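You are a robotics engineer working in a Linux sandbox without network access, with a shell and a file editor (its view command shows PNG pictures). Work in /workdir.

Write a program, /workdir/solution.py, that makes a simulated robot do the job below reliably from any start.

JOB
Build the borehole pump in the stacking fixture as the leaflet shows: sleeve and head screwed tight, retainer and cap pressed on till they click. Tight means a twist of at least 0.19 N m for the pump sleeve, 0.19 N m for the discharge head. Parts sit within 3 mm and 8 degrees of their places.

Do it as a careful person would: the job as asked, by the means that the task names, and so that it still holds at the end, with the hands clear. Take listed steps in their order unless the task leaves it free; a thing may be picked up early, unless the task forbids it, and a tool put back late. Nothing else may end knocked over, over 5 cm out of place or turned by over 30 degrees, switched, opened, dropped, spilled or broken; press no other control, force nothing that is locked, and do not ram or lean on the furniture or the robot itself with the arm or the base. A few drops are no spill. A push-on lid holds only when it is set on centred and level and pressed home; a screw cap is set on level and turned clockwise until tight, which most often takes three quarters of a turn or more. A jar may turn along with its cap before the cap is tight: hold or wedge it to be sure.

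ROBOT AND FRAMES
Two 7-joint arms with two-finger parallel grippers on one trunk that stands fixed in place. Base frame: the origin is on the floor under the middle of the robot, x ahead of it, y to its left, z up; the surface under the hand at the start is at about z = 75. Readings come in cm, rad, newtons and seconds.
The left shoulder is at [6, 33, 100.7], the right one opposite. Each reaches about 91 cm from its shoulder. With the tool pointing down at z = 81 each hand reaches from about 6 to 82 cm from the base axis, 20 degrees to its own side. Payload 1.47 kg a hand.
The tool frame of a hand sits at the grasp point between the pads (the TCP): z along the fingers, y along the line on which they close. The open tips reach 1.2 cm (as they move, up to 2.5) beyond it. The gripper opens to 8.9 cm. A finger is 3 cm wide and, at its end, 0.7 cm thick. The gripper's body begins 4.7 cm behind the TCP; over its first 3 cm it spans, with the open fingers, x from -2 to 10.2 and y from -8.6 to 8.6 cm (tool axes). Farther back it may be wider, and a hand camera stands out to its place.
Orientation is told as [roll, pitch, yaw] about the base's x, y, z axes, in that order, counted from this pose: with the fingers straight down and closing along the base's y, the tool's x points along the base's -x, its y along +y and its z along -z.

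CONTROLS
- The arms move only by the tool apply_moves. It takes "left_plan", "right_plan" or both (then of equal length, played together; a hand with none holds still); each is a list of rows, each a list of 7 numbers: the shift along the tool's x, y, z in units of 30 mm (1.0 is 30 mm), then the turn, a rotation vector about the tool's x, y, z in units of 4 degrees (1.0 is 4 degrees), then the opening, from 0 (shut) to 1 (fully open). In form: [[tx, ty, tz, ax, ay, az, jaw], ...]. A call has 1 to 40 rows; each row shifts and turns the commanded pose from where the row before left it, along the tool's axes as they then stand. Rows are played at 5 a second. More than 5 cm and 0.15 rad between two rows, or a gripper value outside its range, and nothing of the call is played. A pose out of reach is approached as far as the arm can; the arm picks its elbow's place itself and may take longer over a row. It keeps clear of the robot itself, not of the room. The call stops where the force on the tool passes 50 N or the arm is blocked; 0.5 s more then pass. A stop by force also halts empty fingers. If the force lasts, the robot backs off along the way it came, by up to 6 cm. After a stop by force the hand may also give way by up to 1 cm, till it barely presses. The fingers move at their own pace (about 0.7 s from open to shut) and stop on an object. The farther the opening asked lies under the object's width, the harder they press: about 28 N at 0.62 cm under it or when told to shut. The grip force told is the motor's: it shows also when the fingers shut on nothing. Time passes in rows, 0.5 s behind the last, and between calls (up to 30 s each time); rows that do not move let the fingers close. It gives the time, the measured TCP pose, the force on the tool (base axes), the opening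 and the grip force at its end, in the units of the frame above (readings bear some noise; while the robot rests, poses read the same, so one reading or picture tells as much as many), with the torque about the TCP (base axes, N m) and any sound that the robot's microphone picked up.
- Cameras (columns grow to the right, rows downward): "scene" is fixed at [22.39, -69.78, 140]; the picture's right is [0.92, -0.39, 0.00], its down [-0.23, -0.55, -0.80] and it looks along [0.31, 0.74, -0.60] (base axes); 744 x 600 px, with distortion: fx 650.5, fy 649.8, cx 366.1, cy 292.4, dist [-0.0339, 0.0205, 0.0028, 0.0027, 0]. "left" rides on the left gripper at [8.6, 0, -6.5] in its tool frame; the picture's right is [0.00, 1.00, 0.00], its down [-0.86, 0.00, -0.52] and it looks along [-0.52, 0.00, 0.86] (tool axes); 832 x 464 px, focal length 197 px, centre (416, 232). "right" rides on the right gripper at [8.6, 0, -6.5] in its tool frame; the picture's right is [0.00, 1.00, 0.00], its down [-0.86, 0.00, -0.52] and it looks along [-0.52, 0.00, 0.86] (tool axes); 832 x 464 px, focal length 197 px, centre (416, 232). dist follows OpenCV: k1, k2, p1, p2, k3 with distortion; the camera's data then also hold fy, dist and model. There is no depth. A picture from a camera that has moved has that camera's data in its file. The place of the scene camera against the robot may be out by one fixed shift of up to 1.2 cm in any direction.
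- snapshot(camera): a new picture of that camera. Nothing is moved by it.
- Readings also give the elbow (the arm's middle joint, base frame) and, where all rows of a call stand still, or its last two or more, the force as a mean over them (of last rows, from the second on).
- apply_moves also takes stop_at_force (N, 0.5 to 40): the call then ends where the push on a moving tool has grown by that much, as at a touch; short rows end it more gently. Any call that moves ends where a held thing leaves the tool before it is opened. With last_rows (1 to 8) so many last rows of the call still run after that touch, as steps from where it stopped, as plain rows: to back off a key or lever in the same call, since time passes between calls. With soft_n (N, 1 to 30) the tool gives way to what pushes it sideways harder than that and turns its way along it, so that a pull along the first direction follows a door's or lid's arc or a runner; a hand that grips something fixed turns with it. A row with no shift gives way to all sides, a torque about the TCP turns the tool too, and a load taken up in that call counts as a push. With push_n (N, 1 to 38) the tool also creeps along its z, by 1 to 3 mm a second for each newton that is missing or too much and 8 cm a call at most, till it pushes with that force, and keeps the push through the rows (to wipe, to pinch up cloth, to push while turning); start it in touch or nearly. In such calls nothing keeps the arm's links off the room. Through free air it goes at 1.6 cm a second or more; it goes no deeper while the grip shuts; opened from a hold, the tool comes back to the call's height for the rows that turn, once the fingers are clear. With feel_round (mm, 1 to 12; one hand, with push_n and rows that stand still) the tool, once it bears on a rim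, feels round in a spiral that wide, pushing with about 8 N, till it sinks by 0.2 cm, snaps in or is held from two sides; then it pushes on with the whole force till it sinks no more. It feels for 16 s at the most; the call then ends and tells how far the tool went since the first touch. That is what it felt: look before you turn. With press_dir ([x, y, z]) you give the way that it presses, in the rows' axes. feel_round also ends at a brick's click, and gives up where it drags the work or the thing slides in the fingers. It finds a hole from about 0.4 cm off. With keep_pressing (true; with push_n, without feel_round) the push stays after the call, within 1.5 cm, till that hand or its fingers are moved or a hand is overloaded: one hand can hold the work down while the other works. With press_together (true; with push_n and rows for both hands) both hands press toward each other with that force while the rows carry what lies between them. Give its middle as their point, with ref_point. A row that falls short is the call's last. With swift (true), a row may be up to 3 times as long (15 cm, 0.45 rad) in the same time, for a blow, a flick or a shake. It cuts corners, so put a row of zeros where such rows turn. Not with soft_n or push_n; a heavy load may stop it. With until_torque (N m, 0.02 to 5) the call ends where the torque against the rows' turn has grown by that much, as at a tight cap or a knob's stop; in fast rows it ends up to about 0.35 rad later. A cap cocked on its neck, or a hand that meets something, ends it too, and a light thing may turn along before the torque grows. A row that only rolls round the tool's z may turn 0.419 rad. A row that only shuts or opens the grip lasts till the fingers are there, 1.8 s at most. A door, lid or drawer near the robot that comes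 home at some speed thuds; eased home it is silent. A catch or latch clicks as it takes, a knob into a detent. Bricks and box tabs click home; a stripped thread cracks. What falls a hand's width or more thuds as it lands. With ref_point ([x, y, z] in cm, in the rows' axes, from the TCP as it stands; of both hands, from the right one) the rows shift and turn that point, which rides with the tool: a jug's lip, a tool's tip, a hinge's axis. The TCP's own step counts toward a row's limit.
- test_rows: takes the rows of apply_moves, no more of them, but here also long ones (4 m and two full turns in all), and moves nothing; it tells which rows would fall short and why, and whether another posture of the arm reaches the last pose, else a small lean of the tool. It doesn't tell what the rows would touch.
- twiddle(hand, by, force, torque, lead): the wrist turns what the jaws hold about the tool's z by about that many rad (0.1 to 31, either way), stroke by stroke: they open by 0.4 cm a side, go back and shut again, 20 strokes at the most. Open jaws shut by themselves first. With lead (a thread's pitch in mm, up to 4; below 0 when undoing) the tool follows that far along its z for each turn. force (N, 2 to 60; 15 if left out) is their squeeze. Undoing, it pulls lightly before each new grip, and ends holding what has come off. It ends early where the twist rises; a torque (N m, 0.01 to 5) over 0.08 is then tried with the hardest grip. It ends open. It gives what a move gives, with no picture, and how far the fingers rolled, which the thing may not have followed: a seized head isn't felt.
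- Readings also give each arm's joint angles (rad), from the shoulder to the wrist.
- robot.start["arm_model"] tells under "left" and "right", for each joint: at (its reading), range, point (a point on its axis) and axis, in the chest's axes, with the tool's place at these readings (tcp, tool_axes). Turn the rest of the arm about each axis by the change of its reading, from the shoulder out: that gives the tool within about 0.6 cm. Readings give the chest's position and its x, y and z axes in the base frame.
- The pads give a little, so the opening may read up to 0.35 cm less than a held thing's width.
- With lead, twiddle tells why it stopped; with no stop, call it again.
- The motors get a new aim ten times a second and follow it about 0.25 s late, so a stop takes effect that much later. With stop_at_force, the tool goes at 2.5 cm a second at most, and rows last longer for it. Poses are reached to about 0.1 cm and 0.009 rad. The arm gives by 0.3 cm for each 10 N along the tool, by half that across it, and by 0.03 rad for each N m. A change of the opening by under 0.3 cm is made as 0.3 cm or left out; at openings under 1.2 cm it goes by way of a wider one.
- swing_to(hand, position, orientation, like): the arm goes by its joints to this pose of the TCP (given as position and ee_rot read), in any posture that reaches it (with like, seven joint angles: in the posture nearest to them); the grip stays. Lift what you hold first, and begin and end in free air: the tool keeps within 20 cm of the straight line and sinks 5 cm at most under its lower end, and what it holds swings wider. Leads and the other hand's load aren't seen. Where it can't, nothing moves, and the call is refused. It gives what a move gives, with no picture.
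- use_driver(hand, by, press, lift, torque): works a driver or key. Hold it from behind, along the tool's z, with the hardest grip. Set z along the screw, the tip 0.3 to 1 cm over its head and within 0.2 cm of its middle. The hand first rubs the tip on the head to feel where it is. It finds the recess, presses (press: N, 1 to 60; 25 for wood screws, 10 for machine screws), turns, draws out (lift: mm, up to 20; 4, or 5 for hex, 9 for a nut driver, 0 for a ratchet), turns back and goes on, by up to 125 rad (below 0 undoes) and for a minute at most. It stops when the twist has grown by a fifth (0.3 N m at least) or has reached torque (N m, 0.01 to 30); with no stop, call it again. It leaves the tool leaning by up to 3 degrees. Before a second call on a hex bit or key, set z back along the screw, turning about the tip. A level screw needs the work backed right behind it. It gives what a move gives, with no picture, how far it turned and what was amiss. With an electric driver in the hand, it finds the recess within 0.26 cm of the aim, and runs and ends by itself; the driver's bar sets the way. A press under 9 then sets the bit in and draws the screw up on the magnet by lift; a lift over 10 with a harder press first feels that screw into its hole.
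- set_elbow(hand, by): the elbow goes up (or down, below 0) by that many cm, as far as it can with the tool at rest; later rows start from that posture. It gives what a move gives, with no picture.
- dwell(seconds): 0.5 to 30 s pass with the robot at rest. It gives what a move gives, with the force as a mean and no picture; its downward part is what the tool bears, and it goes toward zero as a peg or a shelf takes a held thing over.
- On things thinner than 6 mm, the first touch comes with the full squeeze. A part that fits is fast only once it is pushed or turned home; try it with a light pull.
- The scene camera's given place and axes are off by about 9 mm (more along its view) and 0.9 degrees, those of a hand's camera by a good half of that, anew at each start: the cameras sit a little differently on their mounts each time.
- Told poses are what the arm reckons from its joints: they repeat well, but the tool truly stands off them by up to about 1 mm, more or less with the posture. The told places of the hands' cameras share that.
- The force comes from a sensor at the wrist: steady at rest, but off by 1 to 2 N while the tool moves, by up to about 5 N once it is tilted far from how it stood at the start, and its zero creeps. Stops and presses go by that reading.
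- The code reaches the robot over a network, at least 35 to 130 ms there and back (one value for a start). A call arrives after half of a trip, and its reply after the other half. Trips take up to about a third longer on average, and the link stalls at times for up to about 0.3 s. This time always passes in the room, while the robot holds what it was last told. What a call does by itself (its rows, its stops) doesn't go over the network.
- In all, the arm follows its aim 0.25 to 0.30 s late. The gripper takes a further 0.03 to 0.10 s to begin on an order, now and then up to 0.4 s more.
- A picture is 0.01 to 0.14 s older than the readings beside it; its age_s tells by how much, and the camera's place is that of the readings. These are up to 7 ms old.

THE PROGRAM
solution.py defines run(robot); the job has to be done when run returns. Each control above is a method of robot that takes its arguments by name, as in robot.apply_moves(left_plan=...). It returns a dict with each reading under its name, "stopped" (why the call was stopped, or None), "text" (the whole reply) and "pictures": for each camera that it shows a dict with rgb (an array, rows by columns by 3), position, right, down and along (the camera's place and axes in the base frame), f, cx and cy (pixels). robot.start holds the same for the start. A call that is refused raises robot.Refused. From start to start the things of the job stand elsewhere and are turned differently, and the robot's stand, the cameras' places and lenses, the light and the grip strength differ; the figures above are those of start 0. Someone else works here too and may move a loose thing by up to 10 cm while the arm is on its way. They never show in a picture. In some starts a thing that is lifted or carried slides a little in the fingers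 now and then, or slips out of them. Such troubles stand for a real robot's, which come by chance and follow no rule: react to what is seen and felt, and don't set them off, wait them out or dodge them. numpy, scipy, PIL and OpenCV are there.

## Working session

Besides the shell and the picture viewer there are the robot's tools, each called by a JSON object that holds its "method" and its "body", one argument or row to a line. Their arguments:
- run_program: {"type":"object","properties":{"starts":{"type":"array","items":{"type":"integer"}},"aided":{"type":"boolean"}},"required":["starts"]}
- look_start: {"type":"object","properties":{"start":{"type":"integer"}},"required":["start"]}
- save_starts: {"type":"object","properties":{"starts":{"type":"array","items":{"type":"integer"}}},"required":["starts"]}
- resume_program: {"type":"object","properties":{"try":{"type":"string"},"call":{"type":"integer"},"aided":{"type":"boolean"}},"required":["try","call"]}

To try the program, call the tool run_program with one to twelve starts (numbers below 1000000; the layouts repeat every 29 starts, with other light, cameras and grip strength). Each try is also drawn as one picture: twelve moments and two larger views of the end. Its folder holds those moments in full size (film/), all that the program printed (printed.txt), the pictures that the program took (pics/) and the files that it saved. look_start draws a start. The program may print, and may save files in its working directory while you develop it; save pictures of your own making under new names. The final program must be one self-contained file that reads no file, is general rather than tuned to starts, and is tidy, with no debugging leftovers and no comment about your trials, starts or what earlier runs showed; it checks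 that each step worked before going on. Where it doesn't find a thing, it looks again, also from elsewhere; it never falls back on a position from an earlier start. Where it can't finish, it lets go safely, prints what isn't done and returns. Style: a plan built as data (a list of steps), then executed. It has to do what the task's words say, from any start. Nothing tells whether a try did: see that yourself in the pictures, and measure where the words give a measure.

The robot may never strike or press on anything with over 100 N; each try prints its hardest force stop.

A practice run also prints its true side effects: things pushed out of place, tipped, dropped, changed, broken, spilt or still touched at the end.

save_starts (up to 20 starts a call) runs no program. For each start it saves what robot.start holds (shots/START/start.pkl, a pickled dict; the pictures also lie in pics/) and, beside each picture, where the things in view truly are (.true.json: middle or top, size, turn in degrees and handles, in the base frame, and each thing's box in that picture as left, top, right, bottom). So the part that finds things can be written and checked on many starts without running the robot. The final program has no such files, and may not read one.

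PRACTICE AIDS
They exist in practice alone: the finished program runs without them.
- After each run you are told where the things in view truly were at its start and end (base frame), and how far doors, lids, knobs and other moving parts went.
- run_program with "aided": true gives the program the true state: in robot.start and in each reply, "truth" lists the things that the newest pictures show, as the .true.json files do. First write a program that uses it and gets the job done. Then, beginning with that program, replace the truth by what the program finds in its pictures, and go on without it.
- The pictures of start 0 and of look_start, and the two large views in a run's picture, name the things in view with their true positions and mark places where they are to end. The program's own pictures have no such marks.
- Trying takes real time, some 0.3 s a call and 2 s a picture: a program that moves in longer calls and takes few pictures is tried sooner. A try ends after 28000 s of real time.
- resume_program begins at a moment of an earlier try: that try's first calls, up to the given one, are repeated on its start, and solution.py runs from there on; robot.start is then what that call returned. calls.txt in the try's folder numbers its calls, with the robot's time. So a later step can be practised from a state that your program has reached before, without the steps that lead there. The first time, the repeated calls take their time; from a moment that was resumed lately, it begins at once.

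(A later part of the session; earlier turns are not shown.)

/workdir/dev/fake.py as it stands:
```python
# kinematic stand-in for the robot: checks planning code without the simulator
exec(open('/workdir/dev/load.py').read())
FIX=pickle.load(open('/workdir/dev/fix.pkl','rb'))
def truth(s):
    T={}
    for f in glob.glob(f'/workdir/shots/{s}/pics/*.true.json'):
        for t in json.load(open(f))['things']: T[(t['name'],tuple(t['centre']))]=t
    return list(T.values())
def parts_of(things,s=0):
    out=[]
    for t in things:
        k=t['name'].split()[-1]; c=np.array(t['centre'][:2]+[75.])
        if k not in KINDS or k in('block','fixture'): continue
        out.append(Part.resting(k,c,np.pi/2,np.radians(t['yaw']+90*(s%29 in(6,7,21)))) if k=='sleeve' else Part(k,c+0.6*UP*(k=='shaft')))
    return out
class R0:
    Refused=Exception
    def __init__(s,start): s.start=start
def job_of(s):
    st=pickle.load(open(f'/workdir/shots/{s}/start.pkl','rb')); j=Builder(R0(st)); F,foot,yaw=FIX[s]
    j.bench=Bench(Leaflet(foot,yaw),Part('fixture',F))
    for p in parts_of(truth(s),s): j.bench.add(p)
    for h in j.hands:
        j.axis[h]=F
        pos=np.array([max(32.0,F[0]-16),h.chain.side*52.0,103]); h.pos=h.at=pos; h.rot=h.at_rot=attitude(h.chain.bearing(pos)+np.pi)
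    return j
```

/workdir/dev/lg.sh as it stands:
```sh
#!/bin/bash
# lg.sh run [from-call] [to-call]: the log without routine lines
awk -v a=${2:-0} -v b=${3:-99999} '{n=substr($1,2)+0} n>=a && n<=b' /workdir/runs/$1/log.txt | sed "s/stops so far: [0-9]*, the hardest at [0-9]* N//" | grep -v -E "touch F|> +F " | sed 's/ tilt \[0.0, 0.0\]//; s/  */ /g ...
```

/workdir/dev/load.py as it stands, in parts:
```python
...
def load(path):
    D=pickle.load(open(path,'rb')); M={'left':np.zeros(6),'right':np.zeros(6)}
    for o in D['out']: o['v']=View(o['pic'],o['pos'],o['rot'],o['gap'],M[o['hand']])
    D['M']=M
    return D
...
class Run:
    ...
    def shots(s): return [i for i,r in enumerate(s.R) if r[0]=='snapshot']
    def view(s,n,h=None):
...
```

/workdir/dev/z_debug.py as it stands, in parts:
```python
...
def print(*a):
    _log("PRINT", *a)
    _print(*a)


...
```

View /workdir/runs/017_start4/film.png

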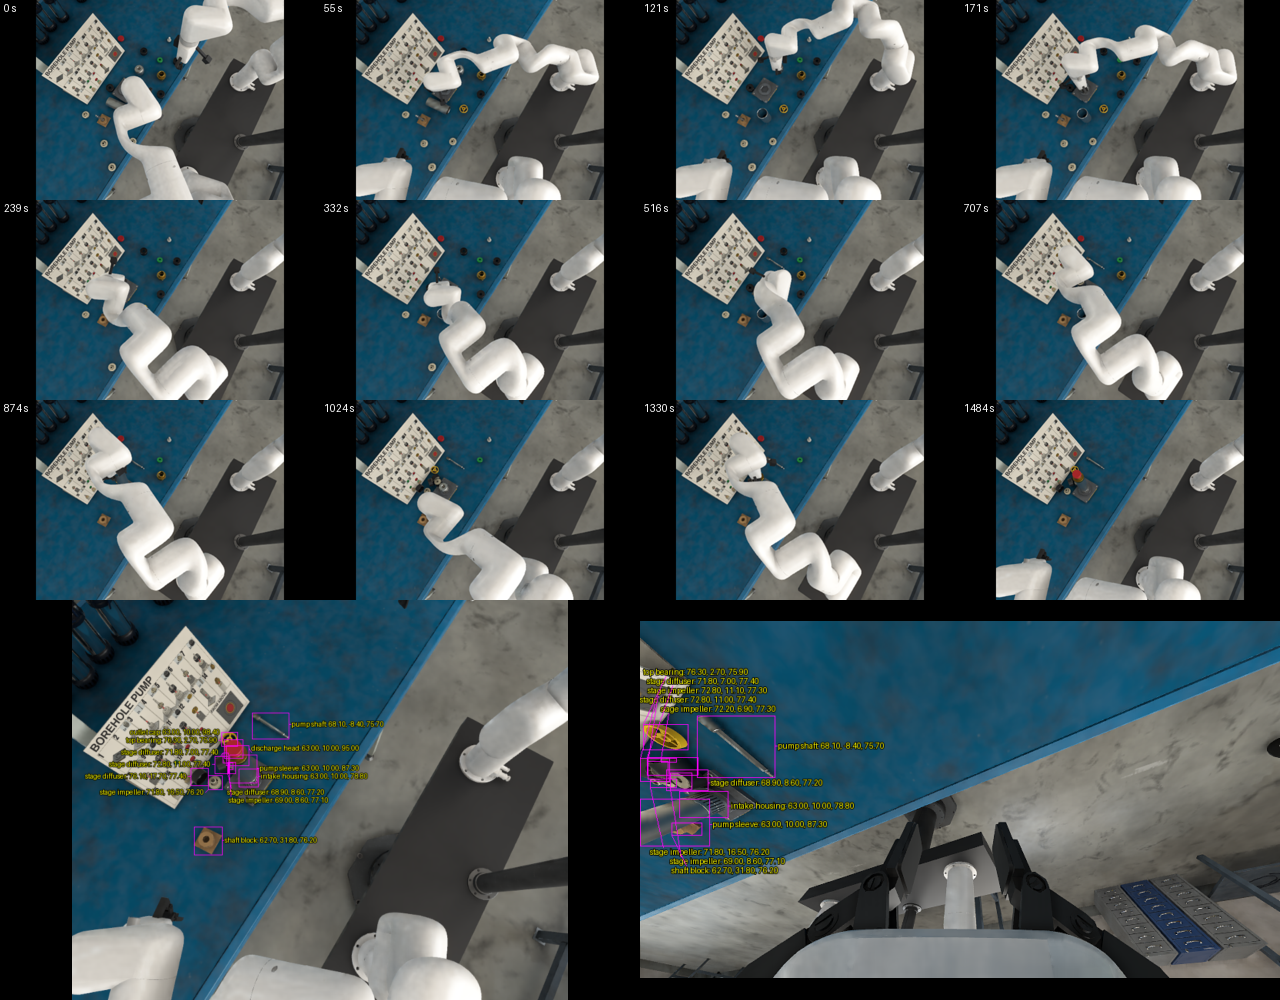

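```bash
cd /workdir && W=120 dev/lg.sh 017_start4 100 330 | grep -v -E "bore_angle|closed gap|fit (imp|dif).* r[47] " | awk 'NR<=70' | cut -c1-120; python3 - <<'EOF'
exec(open('/workdir/dev/load.py').read())
r=Run('017_start4'); last=None
for n in r.shots():
    t=[(x['centre'],x.get('tilt')) for x in r.R[n][2].get('truth') or [] if x['name']=='pump shaft']
    if t and t!=last: print(n,t); last=t
EOF
```

```text
[102 204s] lowered to 4.02 off axis [-0.03, 0.11] F [-0.4, 0.1, -0.3] gap 1.12
[105 206s] fit shaft r5 sup 0.82 at [62.91, 10.04, 78.93] d [-0.11, 0.21, -0.07] tilt [-0.1, -0.3]
[105 206s] BUILT shaft
[105 206s] choose left impeller [54.5, 42.2, 75.0] tilt 0 yaw 0 spin 225 lean -0.60
[114 222s] fit impeller r3 sup 0.93 at [61.6, 12.66, 94.51] d [0.09, -0.21, 0.15] tilt [-1.7, 2.5]
[114 222s] fit impeller r14 sup 0.95 at [61.62, 12.64, 94.58] d [0.1, -0.22, 0.22] tilt [-2.0, 3.0]
[114 222s] mouth-axis [0.0, 0.0, 17.8] joints [0.2, 0.1, -0.0, 2.0, 0.7, 0.7, -1.3]
[118 231s] lowered to 16.41 off axis [0.07, -0.02] F [-0.1, -0.1, 0.2] gap 1.56
[119 231s] fit impeller r3 sup 0.73 at [63.02, 9.94, 91.35] d [-0.08, 0.14, -0.06] tilt [0.1, -0.1]
[119 231s] fit impeller r14 sup 0.75 at [63.02, 9.96, 91.29] d [-0.08, 0.15, -0.12] tilt [0.2, -0.3]
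[119 231s] height 16.35
[123 236s] lowered to 16.37 off axis [0.12, -0.03] F [-0.2, 0.0, 0.3] gap 1.56
[127 241s] lowered to 16.37 off axis [0.12, -0.04] F [-0.2, 0.3, 0.1] gap 1.56
[132 253s] lowered to 7.06 off axis [0.05, -0.06] F [-0.6, 1.1, 0.5] gap 1.56
[137 259s] lowered to 7.06 off axis [0.02, 0.1] F [-0.1, 0.2, 0.5] gap 1.56
[140 263s] lowered to 7.05 off axis [-0.05, -0.01] F [0.8, 1.4, 0.2] gap 1.56
[144 268s] lowered to 7.06 off axis [0.14, -0.03] F [-1.5, 0.5, 0.1] gap 1.56
[145 268s] fit impeller r3 sup 0.70 at [63.15, 9.71, 82.1] d [-0.01, -0.08, 0.04] tilt [-0.3, 0.4]
[145 268s] fit impeller r14 sup 0.85 at [63.22, 9.67, 82.73] d [0.06, -0.12, 0.67] tilt [-0.2, 0.2]
[145 268s] height 7.73
[149 272s] lowered to 7.71 off axis [0.09, 0.09] F [-1.1, -1.0, 0.9] gap 1.56
[153 277s] lowered to 7.72 off axis [-0.01, -0.09] F [-0.6, 1.6, 0.5] gap 1.56
[157 281s] lowered to 7.70 off axis [-0.08, 0.09] F [2.1, -2.0, -0.4] gap 1.56
[161 285s] lowered to 7.67 off axis [0.05, -0.02] F [-1.3, 0.6, 0.0] gap 1.56
[165 290s] lowered to 7.67 off axis [-0.09, -0.07] F [1.8, 1.6, 0.1] gap 1.56
[169 294s] lowered to 7.67 off axis [0.03, 0.16] F [-0.8, -0.9, 0.2] gap 1.56
[170 294s] fit impeller r3 sup 0.83 at [63.06, 10.05, 82.66] d [0.01, 0.06, -0.01] tilt [0.8, -0.9]
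[170 294s] fit impeller r14 sup 0.85 at [63.57, 9.55, 83.48] d [0.52, -0.45, 0.81] tilt [-0.5, 0.8]
[170 294s] height 7.66
[174 299s] lowered to 7.68 off axis [0.09, -0.15] F [-0.9, 2.1, 0.8] gap 1.56
[179 304s] lowered to 7.68 off axis [0.14, 0.06] F [-1.9, -0.2, 0.2] gap 1.56
[184 309s] lowered to 7.67 off axis [-0.11, 0.03] F [2.6, 0.5, -0.1] gap 1.56
[188 314s] lowered to 7.66 off axis [-0.06, 0.14] F [-0.3, -0.2, 0.1] gap 1.56
[192 318s] lowered to 7.69 off axis [0.05, -0.21] F [0.3, 2.3, -0.1] gap 1.56
[197 323s] lowered to 7.70 off axis [0.13, 0.15] F [-1.7, -1.5, 0.1] gap 1.56
[198 323s] fit impeller r3 sup 0.82 at [63.1, 10.01, 82.64] d [-0.05, 0.03, -0.06] tilt [1.0, -0.8]
[198 323s] fit impeller r14 sup 0.81 at [63.59, 9.53, 83.2] d [0.43, -0.45, 0.5] tilt [-0.6, 1.1]
[198 323s] height 7.64
[202 328s] lowered to 7.63 off axis [-0.17, -0.07] F [1.8, 1.4, -0.1] gap 1.56
[206 332s] lowered to 7.67 off axis [0.25, -0.12] F [-2.2, 0.6, -0.9] gap 1.56
[211 338s] lowered to 7.65 off axis [-0.24, 0.11] F [2.8, -1.0, 0.2] gap 1.56
[215 343s] lowered to 7.68 off axis [0.27, 0.06] F [-1.6, 0.2, -0.9] gap 1.56
[220 348s] lowered to 7.64 off axis [-0.03, -0.07] F [-0.4, 1.3, -0.1] gap 1.56
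[224 354s] PRINT Trying again: the impeller does not come to rest on its seat
[226 358s] fit impeller r3 sup 0.64 at [55.98, 46.26, 79.07] d [-0.22, 0.11, -0.12] tilt [1.5, -1.4]
[226 358s] fit impeller r14 sup 0.71 at [55.97, 46.28, 78.86] d [-0.23, 0.13, -0.32] tilt [2.2, -1.9]
[228 362s] bench touch at 1.00 True
[230 364s] SET DOWN impeller [56.2, 46.2, 75.0] tilt 0 yaw 0
[230 364s] choose left impeller [43.2, 49.7, 75.0] tilt 0 yaw 0 spin 240 lean -0.60
[239 381s] fit impeller r3 sup 0.82 at [62.6, 13.38, 94.17] d [0.01, -0.13, -0.01] tilt [-0.1, -0.0]
[239 381s] fit impeller r14 sup 0.80 at [62.59, 13.38, 94.16] d [0.01, -0.13, -0.02] tilt [-0.1, -0.1]
[239 381s] mouth-axis [0.0, 0.0, 17.8] joints [0.2, 0.3, -0.0, 1.8, 0.7, 1.0, -1.6]
[244 394s] lowered to 9.46 off axis [0.16, -0.18] F [-0.7, -0.6, 0.5] gap 1.60
[245 394s] fit impeller r3 sup 0.92 at [63.18, 9.65, 84.47] d [-0.0, -0.0, 0.0] tilt [-0.4, -0.3]
[245 394s] fit impeller r14 sup 0.92 at [63.18, 9.65, 84.5] d [-0.0, -0.0, 0.03] tilt [-0.4, -0.3]
[245 394s] height 9.47
[250 399s] lowered to 9.49 off axis [0.12, 0.09] F [-0.6, -0.6, 0.3] gap 1.60
[255 405s] lowered to 9.47 off axis [0.05, -0.07] F [-0.6, -0.7, 1.1] gap 1.60
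[259 409s] lowered to 9.44 off axis [0.08, 0.25] F [-0.3, -0.5, 0.9] gap 1.60
[263 413s] lowered to 9.44 off axis [-0.12, -0.07] F [-0.6, -0.9, 0.8] gap 1.60
[267 418s] lowered to 9.46 off axis [0.03, 0.09] F [-0.3, -0.6, 0.3] gap 1.60
[271 422s] lowered to 9.46 off axis [0.2, -0.03] F [-0.4, -0.8, 0.4] gap 1.60
[272 422s] fit impeller r3 sup 0.97 at [63.2, 9.76, 84.49] d [-0.02, -0.04, 0.03] tilt [-0.4, -0.0]
[272 422s] fit impeller r14 sup 0.94 at [63.2, 9.76, 84.55] d [-0.02, -0.04, 0.09] tilt [-0.4, 0.0]
[272 422s] height 9.49
[277 427s] lowered to 9.50 off axis [0.09, -0.25] F [-0.5, -0.6, 0.1] gap 1.60
[282 433s] lowered to 9.37 off axis [-0.23, 0.1] F [-0.4, -0.1, -1.2] gap 1.60
[286 440s] lowered to 6.57 off axis [-0.06, 0.19] F [-0.2, -0.2, -0.5] gap 1.60
[289 444s] fit impeller r5 sup 0.89 at [62.85, 9.95, 81.7] d [-0.17, 0.13, 0.1] tilt [0.1, 0.1]
[289 444s] BUILT impeller
5 [([62.8, 31.9, 82.5], 0)]
97 [([60.1, 10.8, 90.1], 0)]
105 [([63.0, 10.0, 85.9], 0)]
145 [([63.3, 9.7, 86.0], 3)]
170 [([63.1, 10.1, 85.9], 1)]
198 [([63.2, 10.1, 85.9], 2)]
226 [([62.2, 4.6, 79.6], 129)]
245 [([62.1, 4.6, 79.6], 129)]
272 [([62.2, 4.5, 79.6], 129)]
289 [([68.1, -8.4, 75.7], 92)]
```

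```bash
cd /workdir && python3 - <<'EOF'
exec(open('/workdir/dev/fake.py').read())
r=Run('017_start2'); print(FIX[2])
v=r.view(125); print(v.tool_pos, v.hand)
a=v.rgb[:,:,::-1].astype(np.uint8)
b=cv2.imread(glob.glob('/workdir/shots/2/pics/*scene.png')[0])
cv2.imwrite('view/a.png',np.hstack([a,cv2.resize(b,(575,464))]))
print(r.R[123][2]['text'][-400:])
EOF
```

```text
(array([43. ,  4.8, 75. ]), array([52.6, -7.4, 75.2]), np.float64(-0.027000000000000017))
[ 48.23  19.73 103.36] left
ow: [-2.3, -26.7, 128.6]
left joints allow a turn about the tool's z of: [2.618, -4.189]
chest position: [0.0, -0.01, 100.7]
chest axes: [[1.0, -0.0001, 0.0001], [0.0001, 1.0, 0.0], [-0.0001, 0.0, 1.0]]
stops so far: 1, the hardest at 50 N
stopped in row 15 (left hand): the force on the tool passed its limit at 50 N (the readings are from after the stop); the commanded pose is now the measured one
```

View /workdir/view/a.png

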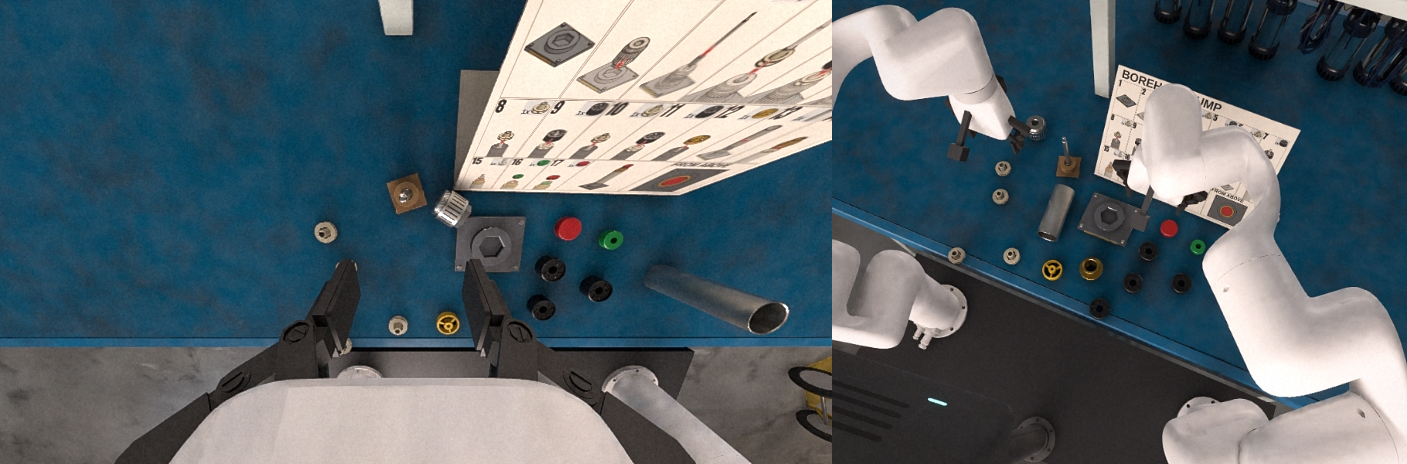

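```bash
cd /workdir && wc -l src/* && cat src/a_head.py src/b_view.py
```

```text
   49 src/a_head.py
  100 src/b_view.py
  179 src/c_survey.py
  176 src/d_fit.py
   53 src/d_shapes.py
  182 src/e_parts.py
  304 src/f_motion.py
  165 src/g_bench.py
   47 src/h_plan.py
  183 src/i_scout.py
  226 src/j_handler.py
  287 src/k_builder.py
 1951 total
"""Builds the borehole pump in the stacking fixture, in the order of the leaflet.

Lengths are in cm and angles in rad, unless a name or comment says otherwise.
"""
from dataclasses import dataclass, field
from functools import cached_property
from itertools import islice

import cv2
import numpy as np
from scipy import ndimage, optimize
from scipy.spatial.transform import Rotation

BENCH_Z = 75.0
UP = np.array([0.0, 0.0, 1.0])
TOOL_DOWN = np.diag([-1.0, 1.0, -1.0])
FULL_GAP = 8.9
LEAFLET_WIDTH, LEAFLET_SLANT, LEAFLET_LEAN = 42.0, 29.7, np.radians(30)


def turn(rotvec):
    return cv2.Rodrigues(np.asarray(rotvec, float))[0]


def rotvec_of(matrix):
    return Rotation.from_matrix(matrix).as_rotvec()


def heading(angle):
    angle = np.asarray(angle, float)
    return np.stack([np.cos(angle), np.sin(angle), np.zeros_like(angle)], -1)


def wrap(angle, period=2 * np.pi):
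    return (angle + period / 2) % period - period / 2


def ramp(value, zero, one):
    return np.clip((value - zero) / (one - zero), 0.0, 1.0)


def tip_reach(gap):
    """How far the fingertips reach beyond the TCP at this opening."""
    return float(np.interp(gap, [0, 2.0, 3.5, 5.3, 7.0, FULL_GAP], [2.48, 2.5, 2.42, 2.18, 1.82, 1.2]))


def box_corners(xs, ys, zs):
    return np.array([[x, y, z] for x in xs for y in ys for z in zs], float)


# ---------------------------------------------------------------- pictures

class View:
    """One picture of a hand camera, with the tool pose it was taken from."""

    def __init__(self, picture, tool_pos, tool_rot, gap, mount):
        self.rgb = picture["rgb"].astype(np.float32)
        self.told_pos = np.array(picture["position"], float)
        self.told_axes = np.array([picture[k] for k in ("right", "down", "along")], float)
        self.f, self.centre = picture["f"], np.array([picture["cx"], picture["cy"]])
        self.tool_pos, self.tool_rot, self.gap = tool_pos, tool_rot, gap
        self.mount = mount
        self.screens = []    # convex bodies that stood in the way when it was taken
        self._masks = {}

    def camera(self, mount=None):
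        """Place and axes of the camera, with the error of its mount (shift, rotation vector) taken out."""
        mount = self.mount if mount is None else mount
        return self.told_pos + mount[:3] @ self.told_axes, turn(mount[3:6]) @ self.told_axes

    def project(self, points, mount=None):
        pos, axes = self.camera(mount)
        local = (np.asarray(points, float) - pos) @ axes.T
        return self.centre - 0.5 + self.f * local[..., :2] / np.maximum(local[..., 2:], 0.5)

    def sample(self, image, pixels, outside=0.0):
        pixels = np.asarray(pixels, np.float32)
        if not pixels.size:
            return np.zeros(pixels.shape[:-1] + image.shape[2:], np.float32)
        flat = pixels.reshape(-1, pixels.shape[-2], 2) if pixels.ndim > 2 else pixels[None]
        out = cv2.remap(image, flat, None, cv2.INTER_LINEAR, borderValue=outside)
        return out.reshape(pixels.shape[:-1] + image.shape[2:])

    def paint(self, mask, points, value=0, grow=0):
        """Fills the outline of a convex body in a mask."""
        pos, axes = self.camera()
        if ((points - pos) @ axes[2]).max() < 1:
            return
        hull = cv2.convexHull(np.clip(self.project(points), -4000, 4000).round().astype(np.int32))
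        cv2.fillConvexPoly(mask, hull, value)
        if grow:
            cv2.polylines(mask, [hull], True, value, 2 * grow + 1)

    def free_mask(self, grow):
        """1 where the picture is not covered by the hand itself."""
        key = (grow, self.mount.tobytes())
        if key in self._masks:
            return self._masks[key]
        mask = self._masks[key] = np.ones(self.rgb.shape[:2], np.float32)
        mask[:3], mask[-3:], mask[:, :3], mask[:, -3:] = 0, 0, 0, 0
        half, tip = self.gap / 2, tip_reach(self.gap)
        bodies = [box_corners((-2.3, 2.3), (-5.2, 5.2), (-8, -4.5))]
        for side in (-1, 1):
            pad = box_corners((-1.5, 1.5), (side * half, side * (half + 0.7)), (tip - 3.9, tip))
            back = box_corners((-1.0, 1.0), (side * (half + 1.4),), (tip - 3.9, tip - 0.9))
            link = box_corners((-1.4, 1.4), (side * half, side * (half + 1.8)), (tip - 4.8, tip - 3.8))
            root = box_corners((-1.4, 1.4), (side * 1.4, side * (half + 4.8)), (-6.5, -4.8))
            bodies += [np.vstack([pad, back]), np.vstack([link, root])]
        for body in bodies:
            self.paint(mask, self.tool_pos + body @ self.tool_rot.T, 0, grow)
        return mask

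    def worth(self, points):
        """How well this view shows these points: more when they are near and nothing hides them."""
        return self.sample(self.free_mask(4), self.project(points)).mean() ** 3 \
            / np.linalg.norm(points.mean(0) - self.camera()[0])

    @cached_property
    def slopes(self):
        smooth = cv2.GaussianBlur(self.rgb, (0, 0), 0.6)
        return [cv2.Scharr(smooth, cv2.CV_32F, dx, 1 - dx, scale=1 / 32) for dx in (1, 0)]

    @cached_property
    def colours(self):
        """How much each pixel belongs to each colour class, from 0 to 1."""
        red, green, blue = cv2.split(cv2.GaussianBlur(self.rgb, (0, 0), 0.6))
        on_bench = (blue > 1.8 * red + 15) & (blue > green)
        unit = np.median(blue[on_bench]) if on_bench.sum() > 2000 else 115.0
        value = np.maximum(np.maximum(red, green), blue) / unit
        cool = (blue - red) / (blue + red + 20)
        leafy = (green - red) / (green + red + 20)
        bluish = (blue - green) / (blue + green + 20)
        neutral = ramp(cool, 0.32, 0.2) * ramp(cool, -0.26, -0.17) * ramp(leafy, 0.3, 0.2)
        classes = {
            "bench": ramp(cool, 0.2, 0.34) * ramp(bluish, -0.1, 0.0),
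            "red": ramp(leafy, -0.22, -0.34),
            "green": ramp(leafy, 0.12, 0.26) * ramp(bluish, -0.04, -0.14),
            "yellow": ramp(bluish, -0.17, -0.28) * ramp(leafy, 0.16, 0.06) * ramp(leafy, -0.32, -0.22),
            "wood": ramp(cool, -0.06, -0.15) * ramp(bluish, -0.33, -0.24) * ramp(leafy, -0.3, -0.2)
            * ramp(leafy, -0.01, -0.06) * ramp(value, 1.8, 1.5),
            "black": ramp(value, 0.58, 0.42) * ramp(cool, 0.36, 0.22) * ramp(cool, -0.3, -0.18),
            "dark": ramp(value, 0.7, 0.5),
            "grey": ramp(cool, 0.36, 0.24) * ramp(cool, -0.16, -0.08) * ramp(value, 0.3, 0.45)
            * ramp(value, 1.45, 1.1),
            "steel": neutral * ramp(value, 0.35, 0.6),
            "white": neutral * ramp(value, 0.7, 1.1),
        }
        return {name: share.astype(np.float32) for name, share in classes.items()}
```

```bash
cd /workdir && cat src/i_scout.py src/h_plan.py
```

```text
# ---------------------------------------------------------------- moving about and looking

CAMERA = np.array([8.6, 0.0, -6.5])
LOOKOUTS = np.array([(-3, 8), (-3, -8), (0, 32), (0, -32), (12, 34), (12, -34), (-12, 44), (-12, -44)], float)


class Scout:
    """Moves the hands about, one at a time, and keeps up with where things are."""

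    def __init__(self, robot):
        self.robot = robot
        self.hands = [Hand(robot, name) for name in ("left", "right")]
        self.active = self.hands[1]
        self.bench = None
        self.axis = {}          # the fixture's middle as each arm reckons it
        self.key_angle = 0.0    # heading of a flat of the hexagon that the next keyed part has to match

    def other(self, hand):
        return self.hands[hand is self.hands[0]]

    def hand_for(self, place):
        return self.hands[int(place[1] < self.bench.fixture.pos[1])]

    def obstacles(self, hand):
        return np.vstack([self.bench.obstacles(), *self.other(hand).hulls()])

    def travel(self, hand, pos, rot):
        front = max(self.bench.fixture.pos[0] - 12, 38.0)
        hubs = [(front, y) for y in (self.bench.fixture.pos[1], pos[1], hand.pos[1])]
        stations = hand.route(pos, rot, self.obstacles(hand), hubs)
        stopped = hand.play(hand.path(stations) + stations[-1:])
        if stopped:
            raise Setback("the %s hand was stopped on its way: %s" % (hand.name, stopped))

    def park(self, hand):
        pos = np.array([max(32.0, self.bench.fixture.pos[0] - 16), hand.chain.side * 52.0, BENCH_Z + 28])
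        self.travel(hand, pos, attitude(hand.chain.bearing(pos) + np.pi))
        hand.raise_elbow()

    def use(self, hand):
        if hand is not self.active:
            self.park(self.active)
        self.active = hand

    def look(self, hand):
        view = hand.view_of(self.robot.snapshot(camera=hand.name))
        view.screens = self.other(hand).hulls()
        return view

    def look_from(self, hand, poses):
        """A picture from the first of these poses that the hand can go to, as a list of one or none."""
        for pos, rot in poses:
            self.use(hand)
            try:
                self.travel(hand, pos, rot)
            except NoWay:
                continue
            return [self.look(hand)]
        return []

    def glance(self, hand, target, twist, elevation, lean, distances, spread=0.8):
        """A picture from near of a target, with nothing in the line of sight."""
        obstacles, boxes = self.obstacles(hand), hand.boxes()

        def vantages():
            for distance in distances:
                for aside in sorted(np.arange(-spread, spread + 0.01, spread / 4), key=abs):
                    yaw = hand.chain.bearing(target) + twist + aside
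                    rot, sight = attitude(yaw, lean), np.sin(elevation) * UP - np.cos(elevation) * heading(yaw)
                    pos, along = target + distance * sight - rot @ CAMERA, (obstacles - target) @ sight
                    hiding = (along > 4.5) & (along < distance) & (obstacles[:, 2] > BENCH_Z + 1.5) \
                        & (np.linalg.norm(np.cross(obstacles - target, sight), axis=1) < 1.5)
                    if not hiding.any() and headroom(pos, rot, boxes, obstacles) > 1.0 \
                            and hand.reaches(pos, rot, obstacles):
                        yield pos, rot

        return self.look_from(hand, vantages())

    def glances(self, hand, target, elevation):
        """Pictures from near of a target, from two sides."""
        return [view for twist in (2.3, 4.0) for view in self.glance(hand, target, twist, elevation, 0.0, (17, 21, 25))]

    def overview(self, hand, offset):
        """A picture from high over a place of the bench, given against the fixture."""
        eye, fixed = self.bench.fixture.pos + np.r_[offset, 37.0], self.bench.fixed
        yaws = [np.pi * (1 + hand.chain.side / 2), np.pi]
        rots = [attitude(yaw, lean) for lean in (-0.3, -0.55) for yaw in yaws[::1 if abs(offset[1]) > 15 else -1]]
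        poses = [(eye - rot @ CAMERA, rot) for rot in rots]
        return self.look_from(hand, (pose for pose in poses
                                     if hand.reaches(*pose, fixed) and clearance(*pose, hand.boxes(), fixed) > 2))

    def missing(self):
        kinds = [step.kind for step in PLAN]
        for part in self.bench.built + self.bench.loose + [hand.load for hand in self.hands if hand.load]:
            if part.kind in kinds:
                kinds.remove(part.kind)
        return kinds

    def lay_out(self, views):
        leaflet = find_leaflet(views)
        spot = Finder(views, (30, -25), (80, 35), [leaflet.corners()]).find("fixture")[0][0]
        self.bench = Bench(leaflet, Part("fixture", spot))

    def survey(self):
        """Finds the leaflet, the fixture and the parts, and the errors of the cameras' mounts."""
        seen = {hand: [hand.view_of(self.robot.start)] for hand in self.hands}
        for hand in self.hands:
            hand.unwind()
        for _ in range(3):
            self.lay_out(seen[self.hands[0]] + seen[self.hands[1]])
            supports = []
            for hand in self.hands:
                for ahead, aside in ((0, 32), (-3, 8)):
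                    seen[hand] += self.overview(hand, (ahead, hand.chain.side * aside))
                hand.mount[:] = 0
                fixture, support = calibrate(hand.mount, self.bench.fixture, seen[hand])
                self.axis[hand] = fixture.pos
                supports.append(support)
            if min(supports) > 0.5:
                break
        else:
            raise Trouble("the fixture is not to be seen")
        self.bench = Bench(self.bench.leaflet, Part("fixture", np.mean(list(self.axis.values()), 0)))
        self.bench.search([view for hand in self.hands for view in seen[hand][1:]], self.missing())
        for hand in self.hands[::-1]:
            self.calibrate(hand, seen[hand][1:])

    def calibrate(self, hand, views):
        for twist, elevation, lean in ((np.pi, 1.3, -0.2), (1.7, 0.9, 0.0), (4.6, 0.8, 0.3)):
            views = views + self.glance(hand, self.axis[hand] + 2 * UP, twist, elevation, lean, (16, 20, 24, 28))
        fixture = calibrate(hand.mount, Part("fixture", self.axis[hand]), views)[0]
        self.axis[hand], self.key_angle = fixture.pos, rotvec_of(fixture.rot)[2]

    def seek(self, kind):
        """The loose parts of a kind. While one of them is missing, it looks from place after place."""
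        bench, views, checked = self.bench, [], []
        last = (bench.last_seen.get(kind, bench.fixture.pos) - bench.fixture.pos)[:2]
        for offset in [last] + sorted(LOOKOUTS, key=lambda offset: np.linalg.norm(offset - last)):
            if kind in self.missing():
                views += self.overview(self.hands[int(offset[1] < 0)], offset)
                bench.search(views[-1:], [other for other in self.missing() if other not in bench.dropped])
                if kind in bench.dropped:
                    self.seek_fallen(kind, views[-2:], checked)
        if not bench.parts(kind):
            self.seek_fallen(kind, views, checked)
        if not bench.parts(kind):
            raise Trouble("the %s is not to be seen" % kind)
        return bench.parts(kind)

    def seek_fallen(self, kind, views, checked):
        """Inspects the places, not yet checked, where the views seem to show this kind of part in any pose."""
        for part in self.bench.suspects(views, kind):
            if all(np.linalg.norm(part.middle - place) > 3 for place in checked):
                checked.append(part.middle)
                if self.inspect(part):
                    return

    def inspect(self, part):
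        """Looks from near at a part that may have fallen here, and notes how it lies. Returns whether it is there."""
        self.bench.loose.append(part)
        try:
            hand = self.hand_for(part.middle)
            views = self.glances(hand, part.middle, 0.95) or self.glances(self.other(hand), part.middle, 0.95)
        finally:
            self.bench.loose.remove(part)
        found, support = self.bench.examine(part, views) if views else (part, 0)
        if support > 0.55:
            self.bench.add(found)
        return support > 0.55

    def confirm(self, part, view, reach=7, blockers=()):
        """Sets a loose part to where this view shows it."""
        self.bench.refresh(view)
        if part not in self.bench.loose:
            raise Setback("the %s has been moved" % part.kind)
        fitted, support = self.bench.sight(part, [view], reach=reach, blockers=blockers)
        if support < 0.4:
            self.bench.forget(part)
            self.bench.search([view], [part.kind], part.pos)
            raise Setback("the %s is not where it was seen" % part.kind)
        part.become(fitted)


# ---------------------------------------------------------------- the plan

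@dataclass(frozen=True)
class Step:
    """One step of the leaflet. Heights are those of the part's foot over the bench."""
    kind: str
    onto: str                  # the part that it is lined up with
    entry: float               # where it first meets that part
    seat: float                # where it comes to rest
    slack: float = 0.3         # how far from its seat it may seem to stand
    finish: str = "release"    # or "screw" or "click"
    sinks: float = 0.0         # how much farther that takes it
    key: float = 0.0           # for a hexagon: its misfit for each rad that it is turned amiss
    leans: tuple = (0.0, -0.26, -0.52, -0.75, 0.26, 0.52)    # of the tool against the part's axis, the best first
    trial: object = None       # a trial fit that tells which end of the part is its top
    on_bench: bool = False     # done on a part that stands loose


STAGE_FLOOR, STAGE_HEIGHT, SHAFT_TIP = 6.6, 2.4, 17.8
PAST_SHAFT = (-0.6, -0.68, 0.6, -0.78)    # leans that let the bare shaft pass beside the gripper
STRAIGHT = (0.0,)
THREAD = 18.7                             # how far a threaded part turns till it is tight

# The head rests on the thread in the sleeve's top, and sinks to its shoulder in the other end.
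HEAD_IN_SLEEVE = Step("head", "sleeve", 13.4, 12.38, 0.45, sinks=0.5, leans=STRAIGHT, on_bench=True)


def stage(number):
    seat = STAGE_FLOOR + number * STAGE_HEIGHT
    leans = PAST_SHAFT if number < 2 else Step.leans
    return [Step("impeller", "shaft", SHAFT_TIP, seat, key=0.8, leans=leans),
            Step("diffuser", "shaft", SHAFT_TIP, seat, leans=leans)]


PLAN = [
    Step("housing", "fixture", 2.2, 1.0, 0.45, key=2.0),
    Step("shaft", "housing", 6.6, 4.0, 0.9),
    *stage(0), *stage(1), *stage(2), *stage(3),
    Step("bearing", "shaft", SHAFT_TIP, 16.2),
    Step("sleeve", "bearing", 17.5, 6.15, 0.35, "screw", 0.55, leans=STRAIGHT, trial=HEAD_IN_SLEEVE),
    Step("head", "sleeve", 19.0, 17.95, 0.35, "screw", 0.45, leans=STRAIGHT),
    Step("poppet", "head", 22.5, 19.6, 1.0),
    Step("retainer", "head", 22.9, 21.97, 0.25, "click", 0.1, leans=STRAIGHT),
    Step("cap", "retainer", 23.65, 22.9, 0.22, "click", 0.2, leans=STRAIGHT),
]
```

```bash
cd /workdir && cat src/g_bench.py
```

```text
# ---------------------------------------------------------------- what is known of the bench

class Bench:
    """The leaflet, the fixture with what is built in it, and the loose parts."""

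    def __init__(self, leaflet, fixture):
        self.leaflet, self.fixture = leaflet, fixture
        self.loose, self.built, self.block = [], [], None
        self.sleeve_proved = False    # whether it is known which end of the sleeve is its top
        self.last_seen = {}           # for each kind, where a part of it went missing
        self.dropped = set()          # kinds of which the missing part may lie in any pose
        sheet = box_corners(np.linspace(-LEAFLET_WIDTH / 2, LEAFLET_WIDTH / 2, 36), np.linspace(0, LEAFLET_SLANT, 26), [0])
        face = leaflet.points(sheet[:, 0], sheet[:, 1])
        prop = face + np.outer(19 * (1 - sheet[:, 1] / LEAFLET_SLANT), heading(leaflet.yaw))
        plate = fixture.world(box_corners(np.linspace(-5.5, 5.5, 12), np.linspace(-6.5, 6.5, 14), [1.0]))
        bolts = fixture.world(box_corners((-4.5, 4.5), (-5.5, 5.5), [1.5]))
        shelf = fixture.pos + box_corners(np.linspace(27, 45, 7), np.linspace(-70, 70, 48), [58])
        self.fixed = np.vstack([face, prop[::2], plate, bolts, fixture.surface(), shelf])

    def parts(self, kind):
        return [part for part in self.loose if part.kind == kind]

    def others(self, part=None):
        """The things that stand on the bench besides this part."""
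        things = self.loose + [self.block] * (self.block is not None)
        return [other for other in things if part is None or np.linalg.norm(other.middle - part.middle) > 0.01]

    def surroundings(self, without=None):
        return np.vstack([self.fixed] + [part.surface() for part in self.others(without)])

    def stack(self):
        return np.vstack([self.fixture.surface()] + [part.surface() for part in self.built])

    def obstacles(self, without=None):
        return np.vstack([self.surroundings(without), self.stack()])

    def top(self):
        return float(self.stack()[:, 2].max())

    def last(self, kind):
        return [part for part in [self.fixture] + self.built if part.kind == kind][-1]

    def blockers(self, part=None):
        return [other for other in self.built + self.others(part) if other is not part]

    def on_floor(self, spot):
        """This place at the height of the bench, or of the fixture's plate where that lies under it."""
        return np.r_[spot[:2], BENCH_Z + np.all(np.abs(spot - self.fixture.pos)[:2] < (5.5, 6.5))]

    @staticmethod
    def in_block(part):
        return part.kind == "shaft" and part.upright and abs(part.pos[2] - BENCH_Z - SHAFT_IN_BLOCK) < 0.1

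    def add(self, part):
        self.loose.append(part)
        self.dropped.discard(part.kind)
        self.sleeve_proved &= part.kind != "sleeve"
        if self.in_block(part):
            self.block = Part("block", part.pos - SHAFT_IN_BLOCK * UP)

    def sight(self, part, views, spread=0.6, reach=6, blockers=()):
        """Fits a resting part to the views. Returns it with the share of edges borne out."""
        sway = 0.01 * self.in_block(part)
        near = [other for other in [*self.built, self.block, *blockers] if other is not None]
        return fit(part, views, (spread, spread, 0, sway, sway, 0.15 * part.lying), reach, near, pivot=part.spot)

    def finder(self, views, around, span, without=None, plate=True):
        """A finder for the bench, or for a stretch around a place, to which the known things are explained."""
        low, high = self.fixture.pos - [27, 62, 0], self.fixture.pos + [34, 62, 0]
        if around is not None:
            around = np.clip(around, low, high)
            low, high = np.maximum(low, around - span), np.minimum(high, around + span)
        finder = Finder(views, low, high, [self.leaflet.corners()])
        finder.explain(*[hull for part in [self.fixture] + self.built + self.others(without) for hull in part.hulls()])
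        if plate:
            finder.explain(self.fixture.world(box_corners((-5.5, 5.5), (-6.5, 6.5), (0, 1))))
        return finder

    def laid_out(self, finder, kind, count):
        """Matches of a kind of part the way it is laid out for the job, as (score, part)."""
        found = [(score, Part(kind, spot + SHAFT_IN_BLOCK * (kind == "shaft") * UP)) for spot, score in finder.find(kind, count)]
        if kind == "sleeve":
            yaws = np.radians(np.arange(0, 180, 7.5))
            found += [(score, Part.resting(kind, spot, np.pi / 2, yaws[turned.argmax()]))
                      for spot, score, turned in finder.find_turned([sleeve_pattern(yaw) for yaw in yaws], "thing", count)]
        return found

    def fallen(self, finder, kind, count):
        """Matches of a kind of part in any pose in which it can come to rest, as (score, part)."""
        found = []
        for tilt in np.radians(KINDS[kind].rests):
            yaws = np.radians(np.arange(0, 360, 7.5 if KINDS[kind].height > 9 else 15)) if np.sin(tilt) > 0.1 else [0.0]
            patterns = [Part.resting(kind, np.zeros(3), tilt, yaw).pattern() for yaw in yaws]
            for spot, _, scores in finder.find_turned(patterns, KINDS[kind].colour, count):
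                quarters = {scores[i:i + len(yaws) // 4 + 1].argmax() + i for i in range(0, len(yaws), len(yaws) // 4 + 1)}
                found += [(scores[i], Part.resting(kind, self.on_floor(spot), tilt, yaws[i]))
                          for i in quarters if scores[i] > scores.max() - 0.25]
        return found

    def judged(self, matches, views, reach):
        """The matches fitted to the views that show them best, as (merit, part)."""
        found = []
        for score, part in matches:
            if score > 0.25:
                best = sorted(views, key=lambda view: -view.worth(part.surface()))[:2]
                part, support = self.sight(part, best, reach=reach)
                found.append((score + support, part))
        return sorted(found, key=lambda one: -one[0])

    def search(self, views, kinds, around=None, least=1.27):
        """Looks in the views for parts of these kinds, laid out as usual, and notes those that it finds."""
        wanted = list(kinds)
        for _ in range(2 * bool(views)):
            finder = self.finder(views, around, 16)
            matches = [one for kind in set(wanted) for one in self.laid_out(finder, kind, wanted.count(kind) + 2)]
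            for merit, part in self.judged(matches, views, 3):
                if merit > least and part.kind in wanted and self.vacant(part):
                    wanted.remove(part.kind)
                    self.add(part)
            if len(wanted) in (0, len(kinds)):
                break

    def suspects(self, views, kind):
        """What looks like this kind of part in any pose, the likeliest first."""
        if not views:
            return []
        finder = self.finder(views, None, 0, plate=False)
        matches = self.fallen(finder, kind, 2) + self.laid_out(finder, kind, 2)
        return [part for merit, part in self.judged(matches, views, 3) if merit > 0.95]

    def examine(self, part, views):
        """How a fallen part lies, from near views. Returns it with the share of edges borne out."""
        finder, blockers = self.finder(views, part.middle, 4, part, plate=False), self.blockers(part)
        trials = [trial for _, trial in self.judged(self.fallen(finder, part.kind, 1) + [(1, part)], views, 8)]
        trials = sorted(trials, key=lambda trial: -evidence(trial, views, blockers))[:3]
        leaning = [fit(trial, views, (0.3, 0.3, 0.4, 0.2, 0.2, 0.2), 6, blockers, pivot=trial.middle)[0] for trial in trials]
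        best = max(trials + leaning, key=lambda trial: evidence(trial, views, blockers) - 25 * (trial in leaning))
        return self.sight(Part.resting(best.kind, best.spot, best.tilt, best.yaw), views, 0.2, 2)

    def vacant(self, part):
        """Whether no known thing is in this part's place."""
        taken = np.vstack([self.fixed[self.fixed[:, 2] < BENCH_Z + 3]] + [p.surface() for p in self.others()])
        return np.linalg.norm(taken[:, :2] - part.middle[:2], axis=1).min() > 0.6 * part.size.radius + 0.2

    def refresh(self, view):
        """Notes which loose parts have left their places, and looks for them nearby."""
        for part in list(self.loose):
            body = self.block if self.in_block(part) else part
            pixels = view.project(body.middle + 0.8 * (body.surface() - body.middle))
            seen = view.sample(view.free_mask(4), pixels) > 0.99
            if seen.mean() > 0.6 and np.linalg.norm(part.pos - view.camera()[0]) < 45 \
                    and view.sample(view.colours["bench"], pixels)[seen].mean() > 0.7 \
                    and self.sight(part, [view], reach=3)[1] < (0.3 if part.kind == "sleeve" else 0.6):
                self.forget(part)
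                self.search([view], [part.kind], part.pos)

    def forget(self, part, dropped=False):
        self.loose.remove(part)
        self.last_seen[part.kind] = part.middle
        if dropped:
            self.dropped.add(part.kind)
        elif self.in_block(part):
            self.block = None
```

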